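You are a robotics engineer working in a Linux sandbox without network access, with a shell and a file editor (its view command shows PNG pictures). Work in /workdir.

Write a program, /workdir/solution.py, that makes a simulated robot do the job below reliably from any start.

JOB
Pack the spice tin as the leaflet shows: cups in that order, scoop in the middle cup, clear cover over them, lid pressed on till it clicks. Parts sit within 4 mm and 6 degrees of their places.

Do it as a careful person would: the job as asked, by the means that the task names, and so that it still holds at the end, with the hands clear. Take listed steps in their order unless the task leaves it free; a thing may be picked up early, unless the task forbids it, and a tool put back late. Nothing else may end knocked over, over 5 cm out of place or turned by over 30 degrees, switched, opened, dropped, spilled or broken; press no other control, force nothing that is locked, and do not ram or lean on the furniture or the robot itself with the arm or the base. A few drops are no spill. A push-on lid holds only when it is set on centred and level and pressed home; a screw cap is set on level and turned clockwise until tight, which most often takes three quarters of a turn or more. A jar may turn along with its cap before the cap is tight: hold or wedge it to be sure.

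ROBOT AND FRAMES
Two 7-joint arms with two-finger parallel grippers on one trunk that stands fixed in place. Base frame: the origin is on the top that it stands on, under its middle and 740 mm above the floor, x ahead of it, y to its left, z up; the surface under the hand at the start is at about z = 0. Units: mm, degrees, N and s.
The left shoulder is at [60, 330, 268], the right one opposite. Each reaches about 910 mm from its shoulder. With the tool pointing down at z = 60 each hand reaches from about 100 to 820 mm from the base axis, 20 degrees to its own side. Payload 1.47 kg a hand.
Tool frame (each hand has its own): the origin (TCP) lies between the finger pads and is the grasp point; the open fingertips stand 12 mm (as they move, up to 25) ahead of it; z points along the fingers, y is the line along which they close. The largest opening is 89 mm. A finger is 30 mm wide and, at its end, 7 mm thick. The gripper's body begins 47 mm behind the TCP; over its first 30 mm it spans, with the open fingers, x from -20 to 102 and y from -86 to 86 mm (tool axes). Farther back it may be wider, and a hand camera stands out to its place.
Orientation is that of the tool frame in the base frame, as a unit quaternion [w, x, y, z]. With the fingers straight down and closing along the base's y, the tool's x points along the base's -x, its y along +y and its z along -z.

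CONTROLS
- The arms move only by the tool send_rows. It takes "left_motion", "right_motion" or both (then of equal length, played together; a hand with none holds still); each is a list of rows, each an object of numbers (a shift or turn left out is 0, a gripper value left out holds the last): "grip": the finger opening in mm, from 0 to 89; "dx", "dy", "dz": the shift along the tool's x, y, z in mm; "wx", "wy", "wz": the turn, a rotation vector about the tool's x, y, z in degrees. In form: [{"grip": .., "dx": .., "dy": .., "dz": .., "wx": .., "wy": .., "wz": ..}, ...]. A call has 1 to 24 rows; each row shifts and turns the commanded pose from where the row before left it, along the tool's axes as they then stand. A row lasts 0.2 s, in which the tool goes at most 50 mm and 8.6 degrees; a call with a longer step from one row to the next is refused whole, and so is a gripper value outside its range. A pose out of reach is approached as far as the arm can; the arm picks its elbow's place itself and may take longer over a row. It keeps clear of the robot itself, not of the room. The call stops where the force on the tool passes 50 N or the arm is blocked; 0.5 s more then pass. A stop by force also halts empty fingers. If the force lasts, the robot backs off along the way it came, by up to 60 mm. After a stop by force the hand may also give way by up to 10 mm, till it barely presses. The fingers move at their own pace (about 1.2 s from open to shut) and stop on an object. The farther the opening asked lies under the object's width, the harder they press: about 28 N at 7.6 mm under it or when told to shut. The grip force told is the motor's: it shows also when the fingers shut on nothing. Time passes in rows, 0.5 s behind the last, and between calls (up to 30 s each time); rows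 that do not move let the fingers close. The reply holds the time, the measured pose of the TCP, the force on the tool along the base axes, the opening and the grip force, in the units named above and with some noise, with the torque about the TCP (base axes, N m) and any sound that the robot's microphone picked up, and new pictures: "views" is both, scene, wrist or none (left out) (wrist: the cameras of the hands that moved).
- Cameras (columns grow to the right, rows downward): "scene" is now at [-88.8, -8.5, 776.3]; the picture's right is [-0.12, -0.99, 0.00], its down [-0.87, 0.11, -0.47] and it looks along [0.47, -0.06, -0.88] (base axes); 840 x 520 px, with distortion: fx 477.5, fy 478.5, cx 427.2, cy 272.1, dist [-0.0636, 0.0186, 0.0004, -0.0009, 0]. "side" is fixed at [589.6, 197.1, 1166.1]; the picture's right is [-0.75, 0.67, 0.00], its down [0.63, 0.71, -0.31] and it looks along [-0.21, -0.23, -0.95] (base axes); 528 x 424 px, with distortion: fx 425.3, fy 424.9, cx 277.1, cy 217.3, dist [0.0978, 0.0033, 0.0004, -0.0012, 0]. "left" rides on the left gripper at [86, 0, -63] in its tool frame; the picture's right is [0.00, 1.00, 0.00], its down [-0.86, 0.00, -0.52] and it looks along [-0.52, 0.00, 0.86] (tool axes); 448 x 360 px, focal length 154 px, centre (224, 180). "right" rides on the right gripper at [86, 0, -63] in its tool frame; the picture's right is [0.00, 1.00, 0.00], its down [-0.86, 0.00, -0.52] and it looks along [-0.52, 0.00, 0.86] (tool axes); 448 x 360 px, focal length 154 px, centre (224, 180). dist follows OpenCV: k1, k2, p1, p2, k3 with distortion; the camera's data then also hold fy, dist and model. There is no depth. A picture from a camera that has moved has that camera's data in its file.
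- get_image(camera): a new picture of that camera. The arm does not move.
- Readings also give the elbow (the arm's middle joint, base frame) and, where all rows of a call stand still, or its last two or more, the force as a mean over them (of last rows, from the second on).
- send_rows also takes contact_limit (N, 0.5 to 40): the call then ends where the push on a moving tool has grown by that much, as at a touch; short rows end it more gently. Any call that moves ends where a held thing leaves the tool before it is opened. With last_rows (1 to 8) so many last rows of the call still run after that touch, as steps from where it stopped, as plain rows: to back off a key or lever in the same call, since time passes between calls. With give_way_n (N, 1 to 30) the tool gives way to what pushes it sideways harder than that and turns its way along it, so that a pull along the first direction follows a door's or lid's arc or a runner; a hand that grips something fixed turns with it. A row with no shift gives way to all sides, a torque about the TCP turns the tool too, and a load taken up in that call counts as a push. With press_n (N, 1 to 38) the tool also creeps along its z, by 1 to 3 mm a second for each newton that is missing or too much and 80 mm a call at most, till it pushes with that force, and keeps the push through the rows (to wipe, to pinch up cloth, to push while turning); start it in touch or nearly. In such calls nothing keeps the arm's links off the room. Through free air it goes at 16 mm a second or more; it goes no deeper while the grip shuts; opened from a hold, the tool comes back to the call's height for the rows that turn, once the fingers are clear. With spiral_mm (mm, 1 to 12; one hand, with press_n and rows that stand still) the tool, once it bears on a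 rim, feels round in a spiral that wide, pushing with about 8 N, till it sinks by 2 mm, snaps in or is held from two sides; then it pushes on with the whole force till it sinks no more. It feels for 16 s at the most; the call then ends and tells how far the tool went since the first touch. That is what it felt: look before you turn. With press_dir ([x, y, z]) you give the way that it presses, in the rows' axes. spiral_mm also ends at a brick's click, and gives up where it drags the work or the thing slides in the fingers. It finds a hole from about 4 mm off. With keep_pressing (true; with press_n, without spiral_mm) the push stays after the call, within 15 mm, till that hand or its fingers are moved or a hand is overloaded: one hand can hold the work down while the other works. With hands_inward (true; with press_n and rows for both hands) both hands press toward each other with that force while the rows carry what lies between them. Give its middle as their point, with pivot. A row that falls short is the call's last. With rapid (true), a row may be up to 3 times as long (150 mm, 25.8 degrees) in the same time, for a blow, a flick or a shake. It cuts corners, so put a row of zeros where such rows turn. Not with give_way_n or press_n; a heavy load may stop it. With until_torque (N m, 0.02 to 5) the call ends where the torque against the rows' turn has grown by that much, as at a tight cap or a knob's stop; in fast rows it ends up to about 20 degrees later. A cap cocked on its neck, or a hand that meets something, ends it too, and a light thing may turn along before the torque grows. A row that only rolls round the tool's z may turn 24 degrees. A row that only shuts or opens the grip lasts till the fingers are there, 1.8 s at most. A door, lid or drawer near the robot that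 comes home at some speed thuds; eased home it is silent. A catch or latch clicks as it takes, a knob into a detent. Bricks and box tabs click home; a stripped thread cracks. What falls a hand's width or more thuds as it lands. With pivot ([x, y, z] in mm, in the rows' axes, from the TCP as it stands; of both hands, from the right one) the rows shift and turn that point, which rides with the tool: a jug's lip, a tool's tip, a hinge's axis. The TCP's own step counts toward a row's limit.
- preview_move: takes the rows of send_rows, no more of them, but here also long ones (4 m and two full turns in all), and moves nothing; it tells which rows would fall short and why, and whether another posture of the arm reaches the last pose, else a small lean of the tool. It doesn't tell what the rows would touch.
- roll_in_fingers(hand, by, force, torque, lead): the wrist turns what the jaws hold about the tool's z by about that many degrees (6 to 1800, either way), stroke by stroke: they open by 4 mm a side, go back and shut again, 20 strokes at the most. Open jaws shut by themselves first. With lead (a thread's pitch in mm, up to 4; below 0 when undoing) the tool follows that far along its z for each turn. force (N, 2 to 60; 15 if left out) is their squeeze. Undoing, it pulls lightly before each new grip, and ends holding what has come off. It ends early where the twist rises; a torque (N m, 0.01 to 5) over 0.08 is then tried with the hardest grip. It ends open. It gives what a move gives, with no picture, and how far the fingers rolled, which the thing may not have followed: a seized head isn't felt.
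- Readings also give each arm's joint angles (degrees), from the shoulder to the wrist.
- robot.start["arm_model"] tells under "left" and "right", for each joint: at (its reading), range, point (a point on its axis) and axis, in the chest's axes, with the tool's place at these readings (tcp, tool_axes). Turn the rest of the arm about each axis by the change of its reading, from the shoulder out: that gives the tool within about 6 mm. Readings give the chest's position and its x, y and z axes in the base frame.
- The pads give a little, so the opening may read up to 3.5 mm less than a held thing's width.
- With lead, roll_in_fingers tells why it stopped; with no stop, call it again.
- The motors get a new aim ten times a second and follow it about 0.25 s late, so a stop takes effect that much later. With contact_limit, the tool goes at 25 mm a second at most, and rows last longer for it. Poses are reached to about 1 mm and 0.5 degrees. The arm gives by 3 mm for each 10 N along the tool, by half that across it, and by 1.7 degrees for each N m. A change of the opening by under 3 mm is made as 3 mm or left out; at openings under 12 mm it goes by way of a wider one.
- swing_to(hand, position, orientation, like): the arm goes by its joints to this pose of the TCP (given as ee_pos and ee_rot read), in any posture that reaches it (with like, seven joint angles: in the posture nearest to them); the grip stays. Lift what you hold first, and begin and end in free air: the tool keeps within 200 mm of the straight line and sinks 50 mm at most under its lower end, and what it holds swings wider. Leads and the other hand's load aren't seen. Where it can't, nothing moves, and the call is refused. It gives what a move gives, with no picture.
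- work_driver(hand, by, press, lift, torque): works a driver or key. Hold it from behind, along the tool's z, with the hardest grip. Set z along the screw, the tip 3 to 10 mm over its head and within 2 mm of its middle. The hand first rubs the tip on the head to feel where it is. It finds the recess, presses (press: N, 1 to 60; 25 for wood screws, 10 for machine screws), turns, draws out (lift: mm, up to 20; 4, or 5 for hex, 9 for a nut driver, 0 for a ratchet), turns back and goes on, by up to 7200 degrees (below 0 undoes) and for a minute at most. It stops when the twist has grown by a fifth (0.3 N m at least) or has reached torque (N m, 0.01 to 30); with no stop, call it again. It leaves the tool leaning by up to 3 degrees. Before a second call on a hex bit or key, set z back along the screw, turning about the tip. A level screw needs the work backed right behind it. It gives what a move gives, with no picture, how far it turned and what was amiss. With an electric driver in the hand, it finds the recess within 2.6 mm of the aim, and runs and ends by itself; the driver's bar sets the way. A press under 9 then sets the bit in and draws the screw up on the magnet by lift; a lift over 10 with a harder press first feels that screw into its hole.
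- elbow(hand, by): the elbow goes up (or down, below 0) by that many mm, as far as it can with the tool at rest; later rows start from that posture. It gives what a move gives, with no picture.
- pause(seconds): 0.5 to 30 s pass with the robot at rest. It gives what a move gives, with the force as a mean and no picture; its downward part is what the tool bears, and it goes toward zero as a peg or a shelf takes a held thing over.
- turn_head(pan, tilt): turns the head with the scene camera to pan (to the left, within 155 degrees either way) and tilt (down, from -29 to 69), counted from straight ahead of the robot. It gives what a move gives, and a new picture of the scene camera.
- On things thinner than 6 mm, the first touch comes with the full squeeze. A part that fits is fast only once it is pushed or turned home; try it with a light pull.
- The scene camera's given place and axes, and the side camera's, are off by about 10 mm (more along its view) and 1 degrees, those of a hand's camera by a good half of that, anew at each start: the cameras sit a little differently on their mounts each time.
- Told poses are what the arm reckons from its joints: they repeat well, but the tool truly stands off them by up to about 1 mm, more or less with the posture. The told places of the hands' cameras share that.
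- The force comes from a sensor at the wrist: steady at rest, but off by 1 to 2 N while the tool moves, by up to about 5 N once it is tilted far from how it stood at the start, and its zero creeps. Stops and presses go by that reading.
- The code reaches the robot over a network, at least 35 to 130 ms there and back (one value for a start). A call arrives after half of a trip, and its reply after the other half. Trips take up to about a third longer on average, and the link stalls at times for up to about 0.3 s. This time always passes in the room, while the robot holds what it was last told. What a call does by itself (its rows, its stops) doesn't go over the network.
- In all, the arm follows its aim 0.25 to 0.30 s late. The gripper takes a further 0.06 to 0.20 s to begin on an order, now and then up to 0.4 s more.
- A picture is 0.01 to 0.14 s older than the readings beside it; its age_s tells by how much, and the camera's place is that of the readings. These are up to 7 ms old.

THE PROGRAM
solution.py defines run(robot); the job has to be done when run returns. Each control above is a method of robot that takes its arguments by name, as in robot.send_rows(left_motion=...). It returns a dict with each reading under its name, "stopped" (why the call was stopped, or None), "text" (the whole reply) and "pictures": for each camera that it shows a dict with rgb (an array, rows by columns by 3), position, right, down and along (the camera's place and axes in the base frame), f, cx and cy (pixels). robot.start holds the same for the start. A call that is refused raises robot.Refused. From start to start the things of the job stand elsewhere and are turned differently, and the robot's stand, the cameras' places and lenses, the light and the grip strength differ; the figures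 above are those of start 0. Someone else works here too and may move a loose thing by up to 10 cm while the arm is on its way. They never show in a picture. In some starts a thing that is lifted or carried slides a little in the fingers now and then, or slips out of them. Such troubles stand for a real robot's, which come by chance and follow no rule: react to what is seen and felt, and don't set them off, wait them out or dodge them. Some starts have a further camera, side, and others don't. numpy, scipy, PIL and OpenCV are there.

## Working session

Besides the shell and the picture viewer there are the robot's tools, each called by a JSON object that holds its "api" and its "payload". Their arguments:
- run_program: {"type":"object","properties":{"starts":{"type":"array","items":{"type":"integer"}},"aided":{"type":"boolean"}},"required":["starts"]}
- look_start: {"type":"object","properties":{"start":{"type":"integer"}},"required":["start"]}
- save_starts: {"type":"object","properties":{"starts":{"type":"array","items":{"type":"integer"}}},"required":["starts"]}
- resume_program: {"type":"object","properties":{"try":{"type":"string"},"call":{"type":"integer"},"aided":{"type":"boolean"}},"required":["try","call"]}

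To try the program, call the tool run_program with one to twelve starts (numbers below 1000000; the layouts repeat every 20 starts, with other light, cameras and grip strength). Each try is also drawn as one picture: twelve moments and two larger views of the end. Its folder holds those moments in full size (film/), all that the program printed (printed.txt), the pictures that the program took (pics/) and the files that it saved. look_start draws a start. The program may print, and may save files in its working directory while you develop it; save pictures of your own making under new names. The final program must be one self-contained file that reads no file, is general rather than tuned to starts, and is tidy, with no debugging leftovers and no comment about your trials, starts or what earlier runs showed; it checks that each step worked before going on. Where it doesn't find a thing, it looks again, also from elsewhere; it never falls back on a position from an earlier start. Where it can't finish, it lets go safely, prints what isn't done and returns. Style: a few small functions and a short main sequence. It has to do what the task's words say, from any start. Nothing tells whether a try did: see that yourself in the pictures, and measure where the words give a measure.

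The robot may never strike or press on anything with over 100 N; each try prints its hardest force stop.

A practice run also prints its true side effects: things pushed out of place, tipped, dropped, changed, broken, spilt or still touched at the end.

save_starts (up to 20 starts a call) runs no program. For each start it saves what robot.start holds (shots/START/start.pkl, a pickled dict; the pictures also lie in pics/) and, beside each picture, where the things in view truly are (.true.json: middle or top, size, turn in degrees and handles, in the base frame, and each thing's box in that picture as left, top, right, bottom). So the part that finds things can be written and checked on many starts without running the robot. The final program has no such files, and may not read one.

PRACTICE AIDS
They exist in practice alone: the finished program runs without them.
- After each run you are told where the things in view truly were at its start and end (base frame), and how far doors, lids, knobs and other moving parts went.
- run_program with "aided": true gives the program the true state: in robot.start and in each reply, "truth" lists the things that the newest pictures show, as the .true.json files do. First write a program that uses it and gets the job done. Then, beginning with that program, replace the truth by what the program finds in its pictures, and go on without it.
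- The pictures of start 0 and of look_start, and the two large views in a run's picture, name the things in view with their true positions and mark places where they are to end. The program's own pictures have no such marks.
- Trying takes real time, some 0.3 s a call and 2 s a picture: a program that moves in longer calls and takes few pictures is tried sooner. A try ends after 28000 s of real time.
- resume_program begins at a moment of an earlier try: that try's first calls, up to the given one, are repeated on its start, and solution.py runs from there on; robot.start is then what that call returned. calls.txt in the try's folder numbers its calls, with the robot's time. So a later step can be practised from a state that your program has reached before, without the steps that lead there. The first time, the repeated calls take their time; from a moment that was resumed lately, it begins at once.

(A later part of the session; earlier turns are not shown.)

```bash
cd /workdir && ls && ls dev && cat dev/build.sh
```

```text
dev
pics
runs
shots
solution.py
start0
view
bak062
build.sh
common.py
cupstat.py
data.py
dstat.py
e1.py
e2.py
e3.py
e4.py
e5.py
e6.py
e7.py
ed.py
f1.py
f2.py
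fall.py
final_candidate1.py
inject.py
lib0.py
logs.py
mkres.py
mkscoop.py
mock.py
mont.py
nt.sh
old
p_arm.py
p_debug.py
p_find.py
p_head.py
p_plan.py
p_see.py
p_task.py
pm.py
s1.py
s10.py
s11.py
s12.py
s13.py
s14.py
s15.py
s16.py
s17.py
s18.py
s19.py
s2.py
s20.py
s21.py
s22.py
s23.py
s24.py
s25.py
s26.py
s27.py
s28.py
s29.py
s3.py
s30.py
s31.py
s32.py
s33.py
s34.py
s35.py
s36.py
s37.py
s38.py
s39.py
s4.py
s40.py
s41.py
s42.py
s43.py
s44.py
s45.py
s46.py
s47.py
s48.py
s5.py
s50.py
s51.py
s52.py
s53.py
s54.py
s6.py
s7.py
s8.py
s9.py
t_end.py
t_lid.py
t_slip.py
v0.py
vis.py
x_data.py
x_dr.py
x_drop.py
x_elb.py
x_flip.py
x_late.py
x_lid.py
x_one.py
x_reach.py
x_rel.py
x_res.py
x_sc.py
x_scoop.py
x_seat.py
x_topple.py
x_tw.py
x_up.py
#!/bin/bash
cd /workdir/dev
cat p_head.py p_see.py p_arm.py p_plan.py p_find.py p_task.py > ../solution.py
[ "$1" = debug ] && cat p_debug.py >> ../solution.py
python -c "exec(open('/workdir/solution.py').read())" && wc -l ../solution.py
```

```bash
cd /workdir && sed -n 1,420p solution.py
```

```text
"""Pack the spice tin as its leaflet shows: the cups, the scoop, the clear cover and the lid. See run() at the end.

A spot (x, y, z, yaw) tells where a thing is: the middle of its foot, for the scoop that of its
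bowl and the heading of its handle. A pose (x, y, z, yaw, lean) tells where a hand is: yaw is the
heading of its camera side, counted on past 180 degrees as the wrist winds, and lean dips that side.
"""
from collections import namedtuple
from contextlib import suppress
from itertools import chain, islice, product

import cv2
import numpy as np
from scipy.optimize import least_squares
from scipy.spatial.transform import Rotation

# The leaflet's cups in their order, each with its heading from the middle of the tin.
RING = {"lentil": -60, "fennel": -120, "cumin": 180, "urad": 120, "mustard": 60, "chilli": 0}
RING_RADIUS = 57.5
CUPS = (*RING, "turmeric")
ORDER = (*CUPS, "scoop", "cover", "lid")

# seat and carry: the height of the foot when packed and on the way;
# fall: how far over its seat a part is let go, where the fingers have no room to go with it
Part = namedtuple("Part", "radius height seat carry fall")
CUP = Part(28, 40, 4, 58, 10)
PARTS = {**dict.fromkeys(CUPS, CUP), "scoop": Part(29, 11, 30, 58, 1.2), "cover": Part(85.5, 16, 44, 58, 0),
         "lid": Part(92.5, 47, 39.5, 72, 0), "tin": Part(88.5, 48, 0, 0, 0)}

# The fingertips go along the thing's heading, aside between the fingers and up from its spot, at one of these turns.
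# They let go by the steps of release, rising a little after each, as there is more room higher up.
Grip = namedtuple("Grip", "width opening release along aside up turns", defaults=[range(0, 360, 15)])
GRIPS = {**dict.fromkeys(CUPS, Grip(55.5, 71, [7], 0, 0, 32)),
         "scoop": Grip(19.6, 32, [2.6, 3.5, 9], 9, 0, 7.3, (0, 180)),
         "cover": Grip(17.2, 34, [10], 0, 0, 6.5),
         "lid": Grip(27.5, 44, [14], 0, 0, 32)}
SPARE_GRIPS = {**dict.fromkeys(CUPS, Grip(7, 18, [10], 0, 25, 30)),
               "scoop": Grip(19.6, 48, [12], 0, 0, 6, (0, 22, 45, 135, 158, 180, 202, 225, 315, 338))}
FLIP, TONGS, POKE = Grip(19, 36, [14], 0, 0, 4), Grip(10, 66, [14], 0, 0, 3.5), Grip(14, 14, [], 32, 0, 15, (90, 270))


class Trouble(Exception):
    """A step did not work out."""


def heading(angle):
    return np.array([np.cos(np.radians(angle)), np.sin(np.radians(angle))])


def bearing(vector):
    return np.degrees(np.arctan2(vector[1], vector[0]))


def wrap(angle):
    return (angle + 180) % 360 - 180


def lined_up(angle, line):
    """The heading along a line that is nearest to this one."""
    return angle + wrap(2 * (line - angle)) / 2


def apart(one, other):
    return np.linalg.norm(one[..., :2] - other[..., :2], axis=-1)


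def at_height(place, z):
    return np.array([place[0], place[1], z, *place[3:]])


# ---- Seeing ----

class View:
    """A picture in logarithmic tones, with the place of its camera."""

    def __init__(self, picture, mount=np.zeros(6)):
        self.picture = picture
        self.set_mount(mount)
        self.tones = np.log(np.float32(picture["rgb"]) + 14)
        red, green, blue = np.log(np.float32(picture["rgb"]) + 6).transpose(2, 0, 1)
        shades = np.stack([red - green, blue - green, green], axis=-1)
        greenness = green - np.maximum(red, blue)
        table = shades[greenness > np.percentile(greenness, 88) - 0.1]
        self.shades = np.maximum(shades - np.median(table, axis=0), -1.15)

    def set_mount(self, mount):
        """Correct the told camera by a shift and a turn in its own axes."""
        axes = np.array([self.picture[key] for key in ("right", "down", "along")]).T
        self.position = self.picture["position"] + axes @ mount[:3]
        self.axes = axes @ Rotation.from_rotvec(mount[3:], degrees=True).as_matrix()
        return self

    def pixels(self, points):
        """Where points in space show, as column + row * 1j."""
        p = self.picture
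        local = ((points - self.position) @ self.axes).astype(np.float32)
        x, y = (local[..., k] / np.maximum(local[..., 2], 1) for k in (0, 1))
        square = np.minimum(x * x + y * y, 4)
        stretch = p["f"] * (1 + square * (p["dist"][0] + square * p["dist"][1])) if "dist" in p else p["f"]
        return np.complex64((x + 1j * y) * stretch + complex(p["cx"], p["cy"]))

    def polygon(self, points):
        """The pixels of a line in space, in sixteenths."""
        pixels = 16 * self.pixels(points)
        return np.int32(np.c_[pixels.real, pixels.imag])

    def sample(self, image, points):
        """The values of an image at rows of points in space; NaN where they are out of sight."""
        pixels = self.pixels(points)
        return cv2.remap(image, pixels.real, pixels.imag, cv2.INTER_LINEAR, borderValue=[np.nan] * 3)

    def read(self, image, points):
        """The same, with 0 where they are out of sight."""
        return np.nan_to_num(self.sample(image, points))


def ring(radius, z, count=12):
    """Points of a level circle, each with its outward direction."""
    outward = np.c_[heading(np.arange(count) * 360 / count).T, np.zeros(count)]
    return np.hstack([radius * outward + [0, 0, z], outward])


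def rings(radii, z, count=12):
    return np.vstack([ring(radius, z, count) for radius in radii])


def bright_line(inner, on, outer):
    return (on - (inner + outer) / 2).mean(axis=-1)


def steel_inside(inner, on, outer):
    """Steel is lighter and redder than the table."""
    return (inner - outer) @ np.float32([1.2, -0.8, 0.2])


def lighter_inside(inner, on, outer):
    return (inner - outer).mean(axis=-1)


def darker_inside(inner, on, outer):
    return (outer - inner).mean(axis=-1)


def even_brass_inside(inner, on, outer):
    """Brass may be dull or glaring, but a flat strip of it is the same all over."""
    own = inner.mean(axis=-2, keepdims=True)
    evenness = np.linalg.norm(outer - own, axis=-1) - np.linalg.norm(inner - own, axis=-1)
    return evenness / 4 + (inner - outer) @ np.float32([0.5, 0, -0.3])


# A shade is red less green, blue less green and green, each counted from the table's, and its spread.
SHADES = {"lentil": (0.88, -0.39, -0.3, 0.2), "fennel": (0.11, -0.38, -0.15, 0.16), "cumin": (0.51, -0.1, -0.55, 0.16),
          "urad": (0.3, 0.11, 0.3, 0.14), "mustard": (0.34, 0.2, -0.95, 0.16), "chilli": (1.14, 0.05, -0.8, 0.22),
          "turmeric": (0.57, -0.86, 0.0, 0.22), "brass": (0.64, -1.0, -0.5, 0.45), "steel": (0.28, 0.11, 0.3, 0.17),
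          "white": (0.26, 0.13, 0.6, 0.15), "black": (0.27, 0.2, -0.6, 0.17), "table": (0.02, 0.02, -0.05, 0.2)}
HANDLE = np.array([(28.7, y, 9.7, 1, 0, 0) for y in (-2, 0, 2)]
                  + [(x, side * (3 + x / 25), 9.7, 0, side, 0) for x in np.arange(13, 27, 1.2) for side in (-1, 1)])

# patches: shades on the thing; around: where bare table shows; edges: its sharpest outlines by their contrast,
# which is taken over gap to either side; enough: the score that they have to reach
Look = namedtuple("Look", "patches around edges gap enough")
LOOKS = {**{name: Look({name: rings((9, 19), 37)}, ring(36, 40, 24), {bright_line: ring(27.3, 39.2, 48)}, 2.0, 0.34)
            for name in CUPS},
         "scoop": Look({"brass": ring(5, 8)}, rings((17, 24), 8),
                       {bright_line: ring(9, 10.7, 24), even_brass_inside: HANDLE}, 1.0, 0.28),
         "cover": Look({"white": ring(4, 14)}, rings((17, 23), 14), {lighter_inside: ring(8.5, 13.8, 24)}, 1.0, 0.5),
         "lid": Look({"steel": ring(78, 18, 24)}, rings((45, 112), 20), {darker_inside: ring(65.7, 25, 72)}, 1.2, 0.36),
         "knob": Look({"black": ring(7, 44)}, ring(20, 44), {darker_inside: ring(14.4, 42, 24)}, 1.2, 0.3),
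         "tin": Look({"steel": rings((20, 50, 80), 48)}, ring(98, 48, 24),
                     {steel_inside: ring(88.5, 48, 90)}, 1.2, 0.27)}
LEAFLET = {"white": np.array([(z / 2, y, z) for z in (5, 16) for y in np.linspace(-195, 195, 14)]
                             + [(z / 2, y, z) for z in (10, 25, 40, 55) for y in (-204, -196, 196, 204)]),
           "table": np.array([(x, y, 0) for x in (-4, -14) for y in np.linspace(-195, 195, 14)]
                             + [(z / 2, y, z) for z in (10, 25, 40, 55) for y in (-226, -216, 216, 226)])}


def placed(vectors, spots, shift=True):
    """Vectors given in a thing's own axes, for each of these spots."""
    cos, sin = heading(spots[:, 3:])
    x, y, z = vectors.T[:3]
    turned = np.stack([cos * x - sin * y, sin * x + cos * y, 0 * cos + z], axis=-1)
    return turned + spots[:, None, :3] * shift


def in_batches(score, spots):
    return np.concatenate([score(batch) for batch in np.array_split(spots, len(spots) // 4000 + 1)])


def shade_score(view, patches, spots):
    """From 0 to 1: how well the patches have their shades if the thing is at these spots."""
    total = np.ones(len(spots))
    for shade, points in patches.items():
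        *mean, spread = SHADES[shade]
        deviation = (view.shades - np.float32(mean)) / np.float32([spread, spread, 4 * spread])
        likeness, left = np.exp(-(deviation ** 2).sum(axis=-1)), total > 0.03
        if left.any():
            total[left] *= in_batches(lambda some: view.read(likeness, placed(points, some)).mean(axis=1), spots[left])
    return total


def edge_score(view, look, spots):
    """From 0 to 1: how much of the outlines shows if the thing is at these spots."""
    def score(some, contrast, edge):
        points, outward = placed(edge, some), placed(edge[:, 3:], some, False)
        steps = np.nan_to_num(contrast(*(view.sample(view.tones, points + k * look.gap * outward) for k in (-1, 0, 1))))
        return (steps / (np.abs(steps) + 0.15)).mean(axis=1)
    return in_batches(lambda some: np.mean([score(some, *outline) for outline in look.edges.items()], axis=0), spots)


def grid(reach, step):
    """Offsets in x, y, z and yaw, out to these reaches."""
    axes = [s * np.arange(-int(r / s + 0.01), int(r / s + 0.01) + 1) for r, s in zip(reach, step)]
    return np.stack(np.meshgrid(*axes), axis=-1).reshape(-1, 4)


def spots_near(view, look, spot, reach, step):
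    """Spots round about this one; those at other heights lie along the line of sight."""
    sight_line = np.append(spot[:3] + [0, 0, look.around[0, 2]] - view.position, 0)
    offsets = grid(reach, step)
    return spot + offsets * [1, 1, 0, 1] + offsets[:, 2:3] * sight_line / sight_line[2]


def refine(view, look, spot, rise=False):
    """The nearby spot at which the outline fits best, and its score."""
    for size, turn in ((1, 180), (0.35, 3), (0.12, 1)):
        reach = (2 * size, 2 * size, 4.8 * size * rise, turn * (look is LOOKS["scoop"]))
        spots = spots_near(view, look, spot, reach, size * np.array([0.5, 0.5, 1.2, 2]))
        scores = edge_score(view, look, spots)
        spot = spots[scores.argmax()]
    return spot, scores.max()


def locate(view, name, spot, reach, rise=0):
    """The exact spot of a thing within reach of this one, or None. At an unknown height it must show more clearly."""
    look = LOOKS[name]
    spots = spots_near(view, look, spot, (reach, reach, rise, 0), (1.5, 1.5, 4, 1))
    shades = shade_score(view, look.patches, spots) if name != "tin" else np.ones(len(spots))
    spots, shades = spots[shades > 0.25], shades[shades > 0.25]
    if not len(spots):
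        return None
    turns = grid((0, 0, 0, 175 * (name == "scoop")), (1, 1, 1, 10))
    spots = (spots[:, None] + turns).reshape(-1, 4)
    scores = edge_score(view, look, spots) * np.sqrt(shades).repeat(len(turns))
    spot, score = refine(view, look, spots[scores.argmax()], rise > 0)
    return spot if score > look.enough + 0.18 * (rise > 0) else None


def table_around(spot, reach, step=3):
    return at_height(spot, 0) + grid((*np.broadcast_to(reach, 2), 0, 0), (step, step, 1, 1))


def glimpse(view, name, spots):
    """The spot at which a thing most likely stands on the bare table, and its score."""
    look = LOOKS[name]
    scores = shade_score(view, {**look.patches, "table": look.around}, spots)
    return spots[scores.argmax()], scores.max()


def find_leaflet(views, spot, reach, step):
    """The middle of the leaflet's front edge and the way it faces."""
    spots = spot + grid(reach, step)
    scores = sum(shade_score(view, {shade: points}, spots) for view in views for shade, points in LEAFLET.items())
    return spots[scores.argmax()]


# ---- Seeing parts that have fallen over ----

# A cup's outline runs along the near half of one end, a flank, the other end, a flank and the far half of the first.
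TURNS = np.r_[0:180:8j, [180] * 3, 180:0:8j, [0] * 3, 0:-180:8j]
DEPTHS = np.r_[[0] * 7, 0:40:5j, [40] * 6, 40:0:5j, [0] * 7]
FROM_MOUTH, FROM_FOOT = (np.c_[((27.8 - depths / 10) * heading(TURNS)).T, -depths] for depths in (DEPTHS, 40 - DEPTHS))


def unit(vectors):
    return vectors / np.linalg.norm(vectors, axis=-1, keepdims=True)


def edge_field(view, known_rims):
    """The way that edges run at each pixel, as a vector at twice their angle; known rims are left out."""
    tones = cv2.GaussianBlur(view.tones, (0, 0), 0.8)
    squares = (((cv2.Scharr(tones, -1, 0, 1) - 1j * cv2.Scharr(tones, -1, 1, 0)) / 32) ** 2).mean(axis=-1)
    field = np.float32(np.dstack([squares.real, squares.imag]) / (np.abs(squares)[..., None] + 0.03 ** 2))
    return cv2.polylines(field, [view.polygon(points) for points in known_rims], True, (0, 0), 4, shift=4)


def outline_score(view, field, cups):
    """How well edges run along the outlines of these cups, each given by the middle of its mouth and its axis."""
    mouth, axis = cups[:, :3], cups[:, 3:]
    across = unit(np.cross(axis, view.position - mouth))
    mouth_shows = (axis * (view.position - mouth)).sum(axis=1)[:, None, None] > 0
    axes = np.stack([across, np.cross(across, axis), axis], axis=1)
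    line = view.pixels(mouth[:, None] + np.where(mouth_shows, FROM_MOUTH, FROM_FOOT) @ axes)
    middles, squares = (line[:, 1:] + line[:, :-1]) / 2, np.diff(line) ** 2
    edges = cv2.remap(field, middles.real, middles.imag, cv2.INTER_LINEAR)
    return ((edges[..., 0] * squares.real + edges[..., 1] * squares.imag) / (np.abs(squares) + 1)).mean(axis=1)


def underside(cups):
    sine = np.hypot(cups[:, 3], cups[:, 4])
    return cups[:, 2] - np.maximum(40 * cups[:, 5] + 24 * sine, 28 * sine)


def random_cups(chance, spot, count):
    """Cups that stand, lean, lie or are upside down near a spot, on the table or over it."""
    cosine, sine = heading(np.interp(chance.uniform(0, 1, count), (0, 0.62, 0.96, 0.961), (0, 84, 84, 178)))
    mouths = spot[:2] + chance.uniform(-140, 140, (count, 2))
    cups = np.c_[mouths, np.zeros(count), (sine * heading(chance.uniform(0, 360, count))).T, cosine]
    cups[:, 2] = np.maximum(2, chance.uniform(-20, 50, count) * (cosine > 0.11)) - underside(cups)
    return cups


def fit_cup(views, known_rims, spot):
    """The mouth and axis of a cup that lies anyhow near a spot, and its score: the best guesses breed."""
    chance, fields = np.random.default_rng(0), [edge_field(view, known_rims) for view in views]
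    cups = random_cups(chance, spot, 100000)
    for blur, keep in ((3, 2000), (2.5, 1000), (2, 500), (1.5, 200), (1, 50), (0.7, 10), (0.5, 1)):
        seen = [(view, cv2.GaussianBlur(field, (0, 0), blur)) for view, field in zip(views, fields)]
        scores = in_batches(lambda some: np.mean([outline_score(*one, some) for one in seen], axis=0), cups)
        scores -= np.abs(underside(cups) - 24.5) > 27.5
        best, changes = cups[np.argsort(-scores)[:keep]], chance.normal(0, blur, (20000, 6)) * np.repeat([1, 0.04], 3)
        cups = np.vstack([best, best.repeat(20000 // keep, axis=0) + changes])
        cups[:, 3:] = unit(cups[:, 3:])
    return best[0, :3], best[0, 3:], scores.max()


# Patches of like size that make up the scoop's surface, each with its normal, from the middle of the bowl.
SCOOP_SKIN = np.vstack([*(ring(9.8, z, 16) for z in (-3, 3)),
                        *(ring(r, z, count) * [1, 1, 1, 0, 0, 0] + [0, 0, 0, 0, 0, 1]
                          for r, count in ((3.5, 4), (8.2, 12)) for z in (-5.3, 5.3)),
                        [(x, y, 4.4, 0, 0, 1) for x in range(12, 28, 3) for y in (-2.4, 0, 2.4)]])
SCOOP_RESTS = [(yaw, *rest) for yaw in range(0, 360, 8)
               for rest in [(0, 0), (180, 0), *((90, roll) for roll in range(75, 286, 15))]]


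def brass_mask(view, tin_rim):
    """1 where brass shows, -1 where something else does, and 0 where the tin hides the table."""
    brassiness = view.shades @ np.float32([5, -2.5, 0]) - 2
    return cv2.fillPoly(np.clip(brassiness, -1, 1), [view.polygon(tin_rim)], 0, shift=4)


def fit_scoop(views, tin_rim, spot):
    """The middle of the bowl and the axes (handle, side, mouth) of a scoop that lies anyhow near a spot.

    It is where it covers most brass and least else; the score tells by how many patches.
    """
    masks, spots = [brass_mask(view, tin_rim) for view in views], table_around(spot, 150, 2)

    def brass(points, weights):
        return np.mean([(view.read(mask, points) * weight).sum(axis=1)
                        for view, mask, weight in zip(views, masks, weights)], axis=0)

    spot = spots[in_batches(lambda some: brass(placed(rings((3, 7), 7), some), np.ones(len(views))), spots).argmax()]
    turns = Rotation.from_euler("ZYZ", SCOOP_RESTS, degrees=True).as_matrix()
    skins, normals = (part @ turns.transpose(0, 2, 1) for part in np.hsplit(SCOOP_SKIN, 2))
    slants = [np.abs(normals @ unit(view.position - spot[:3])) for view in views]
    middles = table_around(spot, 6, 1.2)[:, None, :3] + np.outer(10 - 4.5 * np.abs(turns[:, 2, 2]), [0, 0, 1])
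    scores = np.array([brass(skins + middle[:, None], slants) for middle in middles])
    place, turn = np.unravel_index(scores.argmax(), scores.shape)
    return middles[place, turn], turns[turn], scores.max()


# ---- Moving an arm ----

def tool_axes(pose):
    return Rotation.from_euler("ZYX", [pose[3], pose[4], 180], degrees=True).as_matrix()


def fingertip(width):
    """How far the fingertips stand ahead of the TCP at this opening."""
    return np.sqrt(55.0 ** 2 - (width / 2 - 8.9) ** 2) - 30.0


def between(way, step, turn):
    """Evenly spaced poses along a way, without its first."""
    poses = []
    for start, end in zip(way, way[1:]):
        count = int(max(np.linalg.norm((end - start)[:3]) / step, np.linalg.norm((end - start)[3:]) / turn)) + 1
        poses += list(np.linspace(start, end, count + 1)[1:])
    return poses


# offset and turn: the held part's spot, counted from the hand's pose; origin: the pose in which it was taken
Load = namedtuple("Load", "name grip offset turn origin")


class Arm:
    """One arm, with the pose that it was last told to take and what it holds."""

    def __init__(self, robot, side):
        self.robot, self.side, self.sign = robot, side, 1 if side == "left" else -1
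        self.base = np.array(robot.start["arm_model"][side]["point"][0][:2])
        self.rest = np.array([250, self.sign * 620, 380, self.sign * 90, 0], float)
        self.mount, self.load, self.bad_grasps = np.zeros(6), None, []
        self.parked = self.stopped = self.heard_click = False
        self.take(robot.start, afresh=True)

    def take(self, reply, afresh=False):
        self.reply, self.width = reply, reply[self.side + "_width"]
        self.position = np.array(reply[self.side + "_ee_pos"])
        self.heard_click |= "snap" in str(reply.get("heard"))
        self.axes = Rotation.from_quat(np.roll(reply[self.side + "_ee_rot"], -1)).as_matrix()
        if afresh:
            wound = bearing(self.position[:2] - self.base) + self.sign * reply[self.side + "_joint angles"][6]
            yaw, lean, _ = Rotation.from_matrix(self.axes).as_euler("ZYX", degrees=True)
            self.pose = np.array([*self.position, wound + wrap(yaw - wound), lean])

    def send(self, rows, **options):
        self.take(self.robot.send_rows(**{self.side + "_motion": rows}, **options))
        return self.reply

    def settle(self):
        self.take(self.send([{}, {}]), afresh=True)

    def rows(self, poses):
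        rows, position, axes = [], self.position, self.axes
        for pose in poses:
            shift = axes.T @ (pose[:3] - position)
            turn = Rotation.from_matrix(axes.T @ tool_axes(pose)).as_rotvec(degrees=True)
            rows.append(dict(zip(("dx", "dy", "dz", "wx", "wy", "wz"), map(float, (*shift, *turn)))))
            position, axes = pose[:3], tool_axes(pose)
        return rows
```

```bash
cd /workdir && sed -n 420,830p solution.py
```

```text
        return rows

    def can_follow(self, way):
        rows = self.rows(between([self.pose, *way], 1000, 90))
        try:
            return "short" not in self.robot.preview_move(**{self.side + "_motion": rows})["text"]
        except self.robot.Refused:
            return False

    def follow(self, *way, step=40, grip=None, **options):
        """Go through these poses; tells whether the hand got to the last one."""
        self.parked = False
        poses = between([self.pose, *way], step, 6.5)
        for first in range(0, len(poses), 23):
            batch = poses[first:first + 23]
            rows, leeway = self.rows(batch) + [{}], min(9, 3 + 0.012 * step * len(batch))
            if grip is not None:
                rows[0]["grip"] = float(grip)
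            self.stopped, self.pose = self.send(rows, **options)["stopped"], batch[-1]
            twist = Rotation.from_matrix(self.axes.T @ tool_axes(self.pose)).magnitude()
            if self.stopped or np.linalg.norm(self.position - self.pose[:3]) > leeway or np.degrees(twist) > 2:
                self.settle()
                return False
        return True

    def go(self, *way, **options):
        if not self.follow(*way, **options):
            self.check_load()
            raise Trouble(f"the {self.side} hand did not get through")

    def rise(self, z, step=15):
        if self.pose[2] < z - 1:
            self.go(at_height(self.pose, z), step=step)

    def lift_elbow(self):
        """An elbow that has sagged sideways keeps the hand from going down near the arm's foot."""
        if self.reply[self.side + "_elbow"][2] < 470:
            self.take(self.robot.elbow(hand=self.side, by=300))

    def wound_up(self):
        """A far reach may roll the upper arm half round, after which the shoulder runs out of turn."""
        return abs(self.reply[self.side + "_joint angles"][2]) > 90

    def swing_to_rest(self):
        """Go by the joints, into the plain posture with the elbow up."""
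        out = float(bearing(self.rest[:2] - self.base))
        like = [-self.sign * out, 0, 0, 110, 0, 110, 90 - self.sign * out]
        orientation = np.roll(Rotation.from_matrix(tool_axes(self.rest)).as_quat(), 1).tolist()
        self.robot.swing_to(hand=self.side, position=self.rest[:3].tolist(), orientation=orientation, like=like)
        self.settle()
        self.parked = True

    def grip(self, width):
        self.send([{"grip": float(np.clip(width, 0, 88))}])

    def look(self):
        return View(self.robot.get_image(camera=self.side)["pictures"][self.side], self.mount)

    def holds(self):
        return self.load is not None and self.width > self.load.grip.width - 4

    def check_load(self):
        if self.load and not self.holds():
            raise Trouble(f"the {self.load.name} has left the fingers")

    def load_spot(self):
        return np.array([*(self.position + self.axes @ self.load.offset), self.pose[3] + self.load.turn])

    def wrist_room(self, pose):
        """How far the wrist keeps from the shoulder and from the column under it."""
        along = tool_axes(pose)[:, 2]
        wrist = pose[:3] - 247 * along - [*self.base, 268]
        from_shoulder = np.hypot(wrist @ along, np.linalg.norm(np.cross(wrist, along)) - 76)
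        return min(from_shoulder, np.linalg.norm(wrist[:2]) - 40)


# ---- What is known of the table ----

def middle(name, spot):
    return spot[:3] + [*(GRIPS[name].along * heading(spot[3])), 0]


class World:
    """The robot and what is known of the things on the table."""

    def __init__(self, robot):
        self.robot, self.arms = robot, [Arm(robot, "left"), Arm(robot, "right")]
        self.spots, self.leaflet, self.packed = {}, None, set()

    def place(self, name):
        """The spot at which a part belongs."""
        tin = self.spots["tin"]
        if name == "scoop":
            bowl = (tin + self.spots["turmeric"])[:2] / 2 + GRIPS[name].along * heading(tin[3] + 90)
            return np.array([*bowl, PARTS[name].seat, tin[3] - 90])
        offset = RING_RADIUS * heading(tin[3] + RING[name]) if name in RING else 0
        return np.array([*(tin[:2] + offset), PARTS[name].seat, 0])

    def misfit(self, name):
        """How far the middle of a part is from its place."""
        return np.linalg.norm(middle(name, self.spots[name]) - middle(name, self.place(name)))

    def scoop_error(self):
        return wrap(self.place("scoop")[3] - self.spots["scoop"][3])

    def in_place(self, name):
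        """The scoop hardly shows against the turmeric, so it is given more leeway."""
        if name == "scoop":
            return self.misfit(name) < 6 and abs(self.scoop_error()) < 5
        return any(arm.heard_click for arm in self.arms) if name == "lid" else self.misfit(name) < 3.6

    def propped(self, name):
        """Whether a part rests on other things, where it may lean and its height is unsure."""
        return self.spots[name][2] > 10 and self.misfit(name) > 8

    def in_tin(self, spot):
        return "tin" in self.spots and apart(spot, self.spots["tin"]) < PARTS["tin"].radius


# ---- Planning ways and grips ----

def hand_balls(width, load=None):
    """Balls (x, y, z, radius in the tool's axes) that together fill the hand and the rim of its load."""
    tip = fingertip(width)
    finger = ((3.5, tip - 4, 4), (4, tip - 14, 5), (7, tip - 28, 8), (14, tip - 48, 13), (26, -64, 17))
    balls = [(x, side * (width / 2 + out), z, r) for side in (-1, 1) for x in (-11, 0, 11) for out, z, r in finger]
    balls += [(x, y, -62, 15) for x in (30, 60, 87) for y in (-10, 10)]
    balls += [(0, 0, z, 55) for z in (-105, -150, -200, -260)]
    if load:
        balls += [(x, y, z, 4) for x, y, z in ring(PARTS[load].radius - 4, tip + GRIPS[load].up - 4, 18)[:, :3]]
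    return np.array(balls, float)


def closing_balls(grip):
    """The hand with all the space that its fingers close through."""
    return np.vstack([hand_balls(width) for width in np.linspace(grip.width, grip.opening, 3)])


def fixed_gaps(world, points):
    """How far points are from the leaflet, the wall behind it and the robot's feet."""
    behind, aside = ((points[:, :2] - world.leaflet[:2]) @ heading(world.leaflet[3] + turn) for turn in (0, 90))
    leaflet = np.max([np.abs(aside) - 210, 0.89 * (0.5 * points[:, 2] - behind), points[:, 2] - 265], axis=0)
    feet = [np.maximum(apart(points, arm.base) - 65, points[:, 2] - 150) for arm in world.arms]
    return np.min([leaflet, 205 - behind, *feet, apart(points, np.zeros(2)) - 60], axis=0)


def gaps_to(world, points, name):
    """How far points are from a loose thing; of the tin, only its wall counts."""
    spot, part = world.spots[name], PARTS[name]
    beside = apart(points, spot) - part.radius
    return np.maximum(np.abs(beside + 1) - 1 if name == "tin" else beside, points[:, 2] - spot[2] - part.height)


def gaps(world, points, ignored):
    """How far points are from all things but the loose ones named."""
    loose = [gaps_to(world, points, name) for name in world.spots if name not in ignored]
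    return np.min([fixed_gaps(world, points), *loose], axis=0)


def clearance(world, poses, balls, ignored=PARTS):
    """The least gap that the hand has in these poses."""
    points = np.vstack([pose[:3] + balls[:, :3] @ tool_axes(pose).T for pose in poses])
    return (gaps(world, points, ignored) - np.tile(balls[:, 3], len(poses))).min()


def exposure(world, name, start, ends):
    """The lengths of straight legs, where a stretch with the load over other things counts fivefold."""
    points = np.linspace(start[:2], ends, 30)
    over = [apart(points, spot) < PARTS[other].radius + PARTS[name].radius
            for other, spot in world.spots.items() if other != name]
    return apart(start, ends) * (1 + 4 * np.any(over, axis=0).mean(axis=0))


def routes(world, arm, start, end, width, load=None):
    """Ways from start to end, by one corner at most, that keep off the fixed things; the best first."""
    corners = np.vstack([(start + end)[:2] / 2, table_around(np.array([310, 0, 0, 0]), (180, 690), 30)[:, :2]])
    costs = sum(exposure(world, load, pose, corners) if load else apart(pose, corners) for pose in (start, end))
    costs[0] -= 20
    balls = hand_balls(width, load)
    least_gap = min(20, *(clearance(world, [pose], balls) - 2 for pose in (start, end)))
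    least_room = min(160, *(arm.wrist_room(pose) - 3 for pose in (start, end)))
    for corner in corners[np.argsort(costs)[:300]]:
        via = start + (end - start) * apart(start, corner) / (apart(start, corner) + apart(end, corner) + 1e-6)
        via[:2] = corner
        poses = between([start, via, end], 25, 15)
        if min(map(arm.wrist_room, poses)) >= least_room and clearance(world, poses, balls) >= least_gap:
            yield [via, end]


def travel(world, arm, end, grip=None):
    """Bring the hand to a pose above the things on the table."""
    load = arm.load and arm.load.name
    for way in islice(routes(world, arm, arm.pose, end, max(arm.width, grip or 0), load), 0, 40, 8):
        if arm.can_follow(way):
            arm.go(*way, step=30 if load else 40, grip=grip)
            return arm.lift_elbow()
    raise Trouble(f"the {arm.side} hand finds no way")


def park(world, arm):
    """Take an empty hand up and aside, where it hides nothing."""
    if not arm.parked:
        with suppress(Trouble):
            arm.rise(150, step=30)
            travel(world, arm, arm.rest)
        arm.follow(at_height(arm.pose, arm.rest[2]))
        arm.swing_to_rest()


def make_room(world, arm):
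    """Park the other arm, and this one too if its shoulder has to be unwound."""
    for one in world.arms:
        if one is not arm or one.wound_up():
            park(world, one)


def arms_for(world, spot):
    """The arms that can work at a spot: the nearer one first, but at the tin the one that is there."""
    arms = [arm for arm, other in (world.arms, world.arms[::-1]) if apart(spot, other.base) > 200]
    return sorted(arms, key=lambda arm: apart(spot, arm.base) + 1000 * (arm.parked and world.in_tin(spot)))


def grasp_pose(spot, grip, yaw, lean):
    """A leaning hand grips with the lower corners of its fingertips."""
    tips = spot[:3] + [*(grip.along * heading(spot[3])), grip.up]
    from_tcp = tool_axes([0, 0, 0, yaw, lean]) @ [lean / 3, -grip.aside, fingertip(grip.width)]
    return np.array([*(tips - from_tcp), yaw, lean])


def stances(world, arm, ignored, spot, grip, lean=0, yaws=None):
    """Poses in which the hand has room for this grip at a spot, each with its cost."""
    if yaws is None:
        yaws = spot[3] + np.array(grip.turns)
    out, balls, options = bearing(spot[:2] - arm.base), closing_balls(grip), []
    for winding in wrap(np.asarray(yaws) - out):
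        pose = grasp_pose(spot, grip, out + winding, lean)
        gap = clearance(world, [pose], balls, ignored)
        failed = [bad for bad in arm.bad_grasps if apart(pose, bad) < 15 and bad[4] == lean]
        if gap > 2 and abs(winding) < 170 and 132 + 15 * len(failed) < arm.wrist_room(pose) < 625 and len(failed) < 3:
            alike = sum(abs(wrap(2 * (pose[3] - bad[3]))) < 50 for bad in failed)
            options.append((2 * max(0, abs(winding) - 120) + 10 * max(0, 20 - gap) + 100 * alike, pose))
    return options


def free_spot(world, arm, name):
    """A bare patch of table near the tin that both arms can work at."""
    spots = table_around(np.array([310, 0, 0, 0]), (170, 700), 10)
    room = np.minimum(fixed_gaps(world, spots) - 20, gaps(world, spots, [name])) - PARTS[name].radius
    from_tin = apart(spots, world.spots["tin"])
    usable = (room > 12) & (from_tin > 110) & (from_tin < 340) & (apart(spots, arm.base) < 560)
    usable &= np.all([apart(spots, one.base) > 225 for one in world.arms], axis=0)
    if not usable.any():
        raise Trouble(f"there is no room to set the {name} down")
    costs = apart(spots, world.spots[name]) + 6 * np.maximum(0, 45 - room)
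    return np.array([*spots[usable][costs[usable].argmin(), :3], world.place(name)[3]])


# over: the pose that the part is carried to; packs: whether that is over the tin or over a free spot
Move = namedtuple("Move", "name arm grip grasp over packs")


def moves(world, arm, name, grip, lean, packs):
    """Ways to take a part with this grip and carry it on, the best first."""
    spot, carry = world.spots[name], PARTS[name].carry
    goal = at_height(world.place(name), carry) if packs else free_spot(world, arm, name)
    if packs and name in RING:
        inward = bearing((world.spots["tin"] - goal)[:2])
        ends = [(cost + extra, pose) for yaw, extra in ((inward, 0), (inward + 180, 100))
                for cost, pose in stances(world, arm, [name], goal, grip, lean, [yaw])]
    else:
        ends = stances(world, arm, [name], goal, grip, lean)
    options = []
    for (cost, grasp), (more, end) in product(stances(world, arm, [name], spot, grip, lean), ends):
        if not grip.along or abs(wrap(end[3] - grasp[3] - goal[3] + spot[3])) < 1:
            cost += more + 0.3 * abs(end[3] - grasp[3]) + 0.1 * abs(grasp[3] - arm.pose[3])
            options.append((cost, Move(name, arm, grip, grasp, at_height(end, end[2] - goal[2] + carry), packs)))
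    return [move for _, move in sorted(options, key=lambda option: option[0])]


def hover(grasp, extra=0):
    return at_height(grasp, max(grasp[2] + 25, 75) + extra)


def in_reach(world, move):
    name, arm, grip, grasp, over, packs = move
    down = at_height(over, over[2] - PARTS[name].carry + PARTS[name].seat * packs - 5)
    lifted = at_height(grasp, max(over[2], grasp[2] + 15))
    there = next(routes(world, arm, arm.pose, hover(grasp, 35), grip.opening), None)
    onward = next(routes(world, arm, lifted, over, grip.width, name), None)
    return there and onward and arm.can_follow([*there, grasp, lifted, *onward, down])


def first_in_reach(world, options):
    for move in options:
        make_room(world, move.arm)
        if in_reach(world, move):
            return move
    raise Trouble("no hand gets a grip on it")


def plans(world, name):
    """Ways to pack a part; after them, ways to fetch it to where it can be taken better."""
    usual, spare = GRIPS[name], SPARE_GRIPS.get(name, GRIPS[name])
    for grip, lean, packs in ((usual, 0, not world.propped(name)), *product((usual, spare), (0, 18, 26, 34), [False])):
        for arm in arms_for(world, world.spots[name]):
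            yield from moves(world, arm, name, grip, lean, packs)[:18:3]


def cup_grips(mouth, axis):
    """How to take a toppled cup, each time with the hand's turn against it and its lean before and after.

    First come those that tip the cup up, then those that only lay it in the open.
    """
    flanks, ends = Grip(52, 65, [16], -4, 0, max(-6, 20 - mouth[2])), Grip(40, 49, [14], -20, 0, 0)
    tilt = np.degrees(np.arccos(axis[2]))
    if tilt > 120:
        return [(flanks, turn, 26, -55) for turn in (0, 90, 180, 270)]
    share = min(1, tilt / 55)
    carrying = [(ends if turn % 180 else flanks, turn, lean, lean)
                for lean in (0, 12, 24, 34) for turn in (90, 270, 0, 180)]
    return [(flanks, 0, 0, -55 * share), (flanks, 180, -20 * share, 34 * share), *(carrying if tilt > 70 else [])]


def rescues(world, name, spot, grips):
    """Ways to take a part that has fallen over and set it down in the open at another lean."""
    for (grip, turn, lean_before, lean_after), arm in product(grips, arms_for(world, spot)):
        for _, grasp in stances(world, arm, [name, *CUPS], spot, grip, lean_before, [spot[3] + turn]):
            goal = free_spot(world, arm, name)
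            # Leaning straight outward would stretch the wrist till it flips.
            sideways = bearing(goal[:2] - arm.base) + np.copysign(60, grasp[3] - bearing(spot[:2] - arm.base))
            options = stances(world, arm, [name], goal, GRIPS[name], lean_after, range(0, 360, 15))
            for _, end in sorted(options, key=lambda option: option[0] + abs(option[1][3] - sideways))[:12:2]:
                yield Move(name, arm, grip, grasp, at_height(end, end[2] + PARTS[name].carry), False)


def pokes(world, spot):
    """Ways to tip over the scoop that lies on its side, by a push at its mouth."""
    for lean, arm in product((0, 18, 30), arms_for(world, spot)):
        for _, start in stances(world, arm, ["scoop"], spot, POKE, lean):
            end = start - [*(38 * heading(spot[3])), 0, 0, 0]
            if clearance(world, [end], closing_balls(POKE), ["scoop"]) > 5:
                yield Move("scoop", arm, POKE, start, at_height(end, end[2] + PARTS["scoop"].carry), False)


def scoop_rescues(world, spot, upright):
    """Ways to roll the scoop from its mouth to its side or on to its foot; if it has no room, to lay it in the open."""
    if upright < 1 and gaps(world, spot[None], ["scoop"]) > 32:
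        flips = [(FLIP, 0, 20, -58), (FLIP, 180, -45, 34), (FLIP, 0, 34, -45)]
        yield from rescues(world, "scoop", spot, flips) if upright else pokes(world, spot)
    for lean, along, turn in product((10, 28), (5, 12, 17), range(0, 360, 15)):
        yield from rescues(world, "scoop", spot + [0, 0, 0, turn], [(TONGS._replace(along=along), 0, lean, lean)])


def blocker(world, move):
    """A cup that stands where the fingers have to go, or None."""
    hand = move.grasp[:3] + hand_balls(move.grip.opening)[:, :3] @ tool_axes(move.grasp).T
    return next((other for other in CUPS if other != move.name and gaps_to(world, hand, other).min() < 4), None)


# ---- Finding things ----

def visit(world, spot, height=125):
    """Bring a hand over a spot, as near as it can go."""
    lookout = Grip(88, 88, [], 0, 0, height)
    for short, arm in product((0, 25, 55), arms_for(world, spot)):
        outward = spot[:2] + [np.copysign(short, 300 - spot[0]), 0] - arm.base
        above = np.array([*(arm.base + outward * max(1, 205 / np.linalg.norm(outward))), 0, arm.pose[3]])
        options = stances(world, arm, PARTS, above, lookout)
        for _, pose in sorted(options, key=lambda option: option[0] + 0.3 * abs(option[1][3] - arm.pose[3]))[:12:3]:
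            make_room(world, arm)
            with suppress(Trouble):
                arm.rise(110)
                travel(world, arm, pose, grip=88)
                return arm
    raise Trouble("no hand gets there to look")


def look_from(world, arm, spot, yaw, z, ahead, aside=0):
    """A list with the picture taken when the spot lies so far ahead of the hand; empty if it cannot get there."""
    pose = np.array([*(spot[:2] - ahead * heading(yaw) - aside * heading(yaw + 90)), z, yaw, 0])
    if clearance(world, [pose], hand_balls(88)) > 25:
        with suppress(Trouble):
            travel(world, arm, pose, grip=88)
            return [arm.look()]
    return []


def vantage_views(world):
    """Pictures of the table from one place after another."""
    for arm in world.arms:
        park(world, arm)
    yield View(world.robot.get_image(camera="scene")["pictures"]["scene"])
    for arm in world.arms:
        yield arm.look()
    for x, y in ((300, 560), (330, 300), (280, 60), (280, -60), (330, -300), (300, -560)):
        with suppress(Trouble):
            yield visit(world, np.array([x, y, 0, 0]), 280).look()


def search(world, names, missed=()):
    """Look for things all over the table, though not where they were missed or where others stand."""
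    spots = table_around(np.array([350, 0, 0, 0]), (320, 850), 4)
    taken = [(spot, PARTS[other].radius) for other, spot in world.spots.items() if other not in names]
    for spot, radius in taken + [(spot, 40) for spot in missed]:
        spots = spots[apart(spots, spot) > radius]
    best = dict.fromkeys(names, -1)
    for view in vantage_views(world):
        for name in names:
            spot, score = glimpse(view, name, spots)
            if score > best[name]:
                best[name], world.spots[name] = score, spot
```

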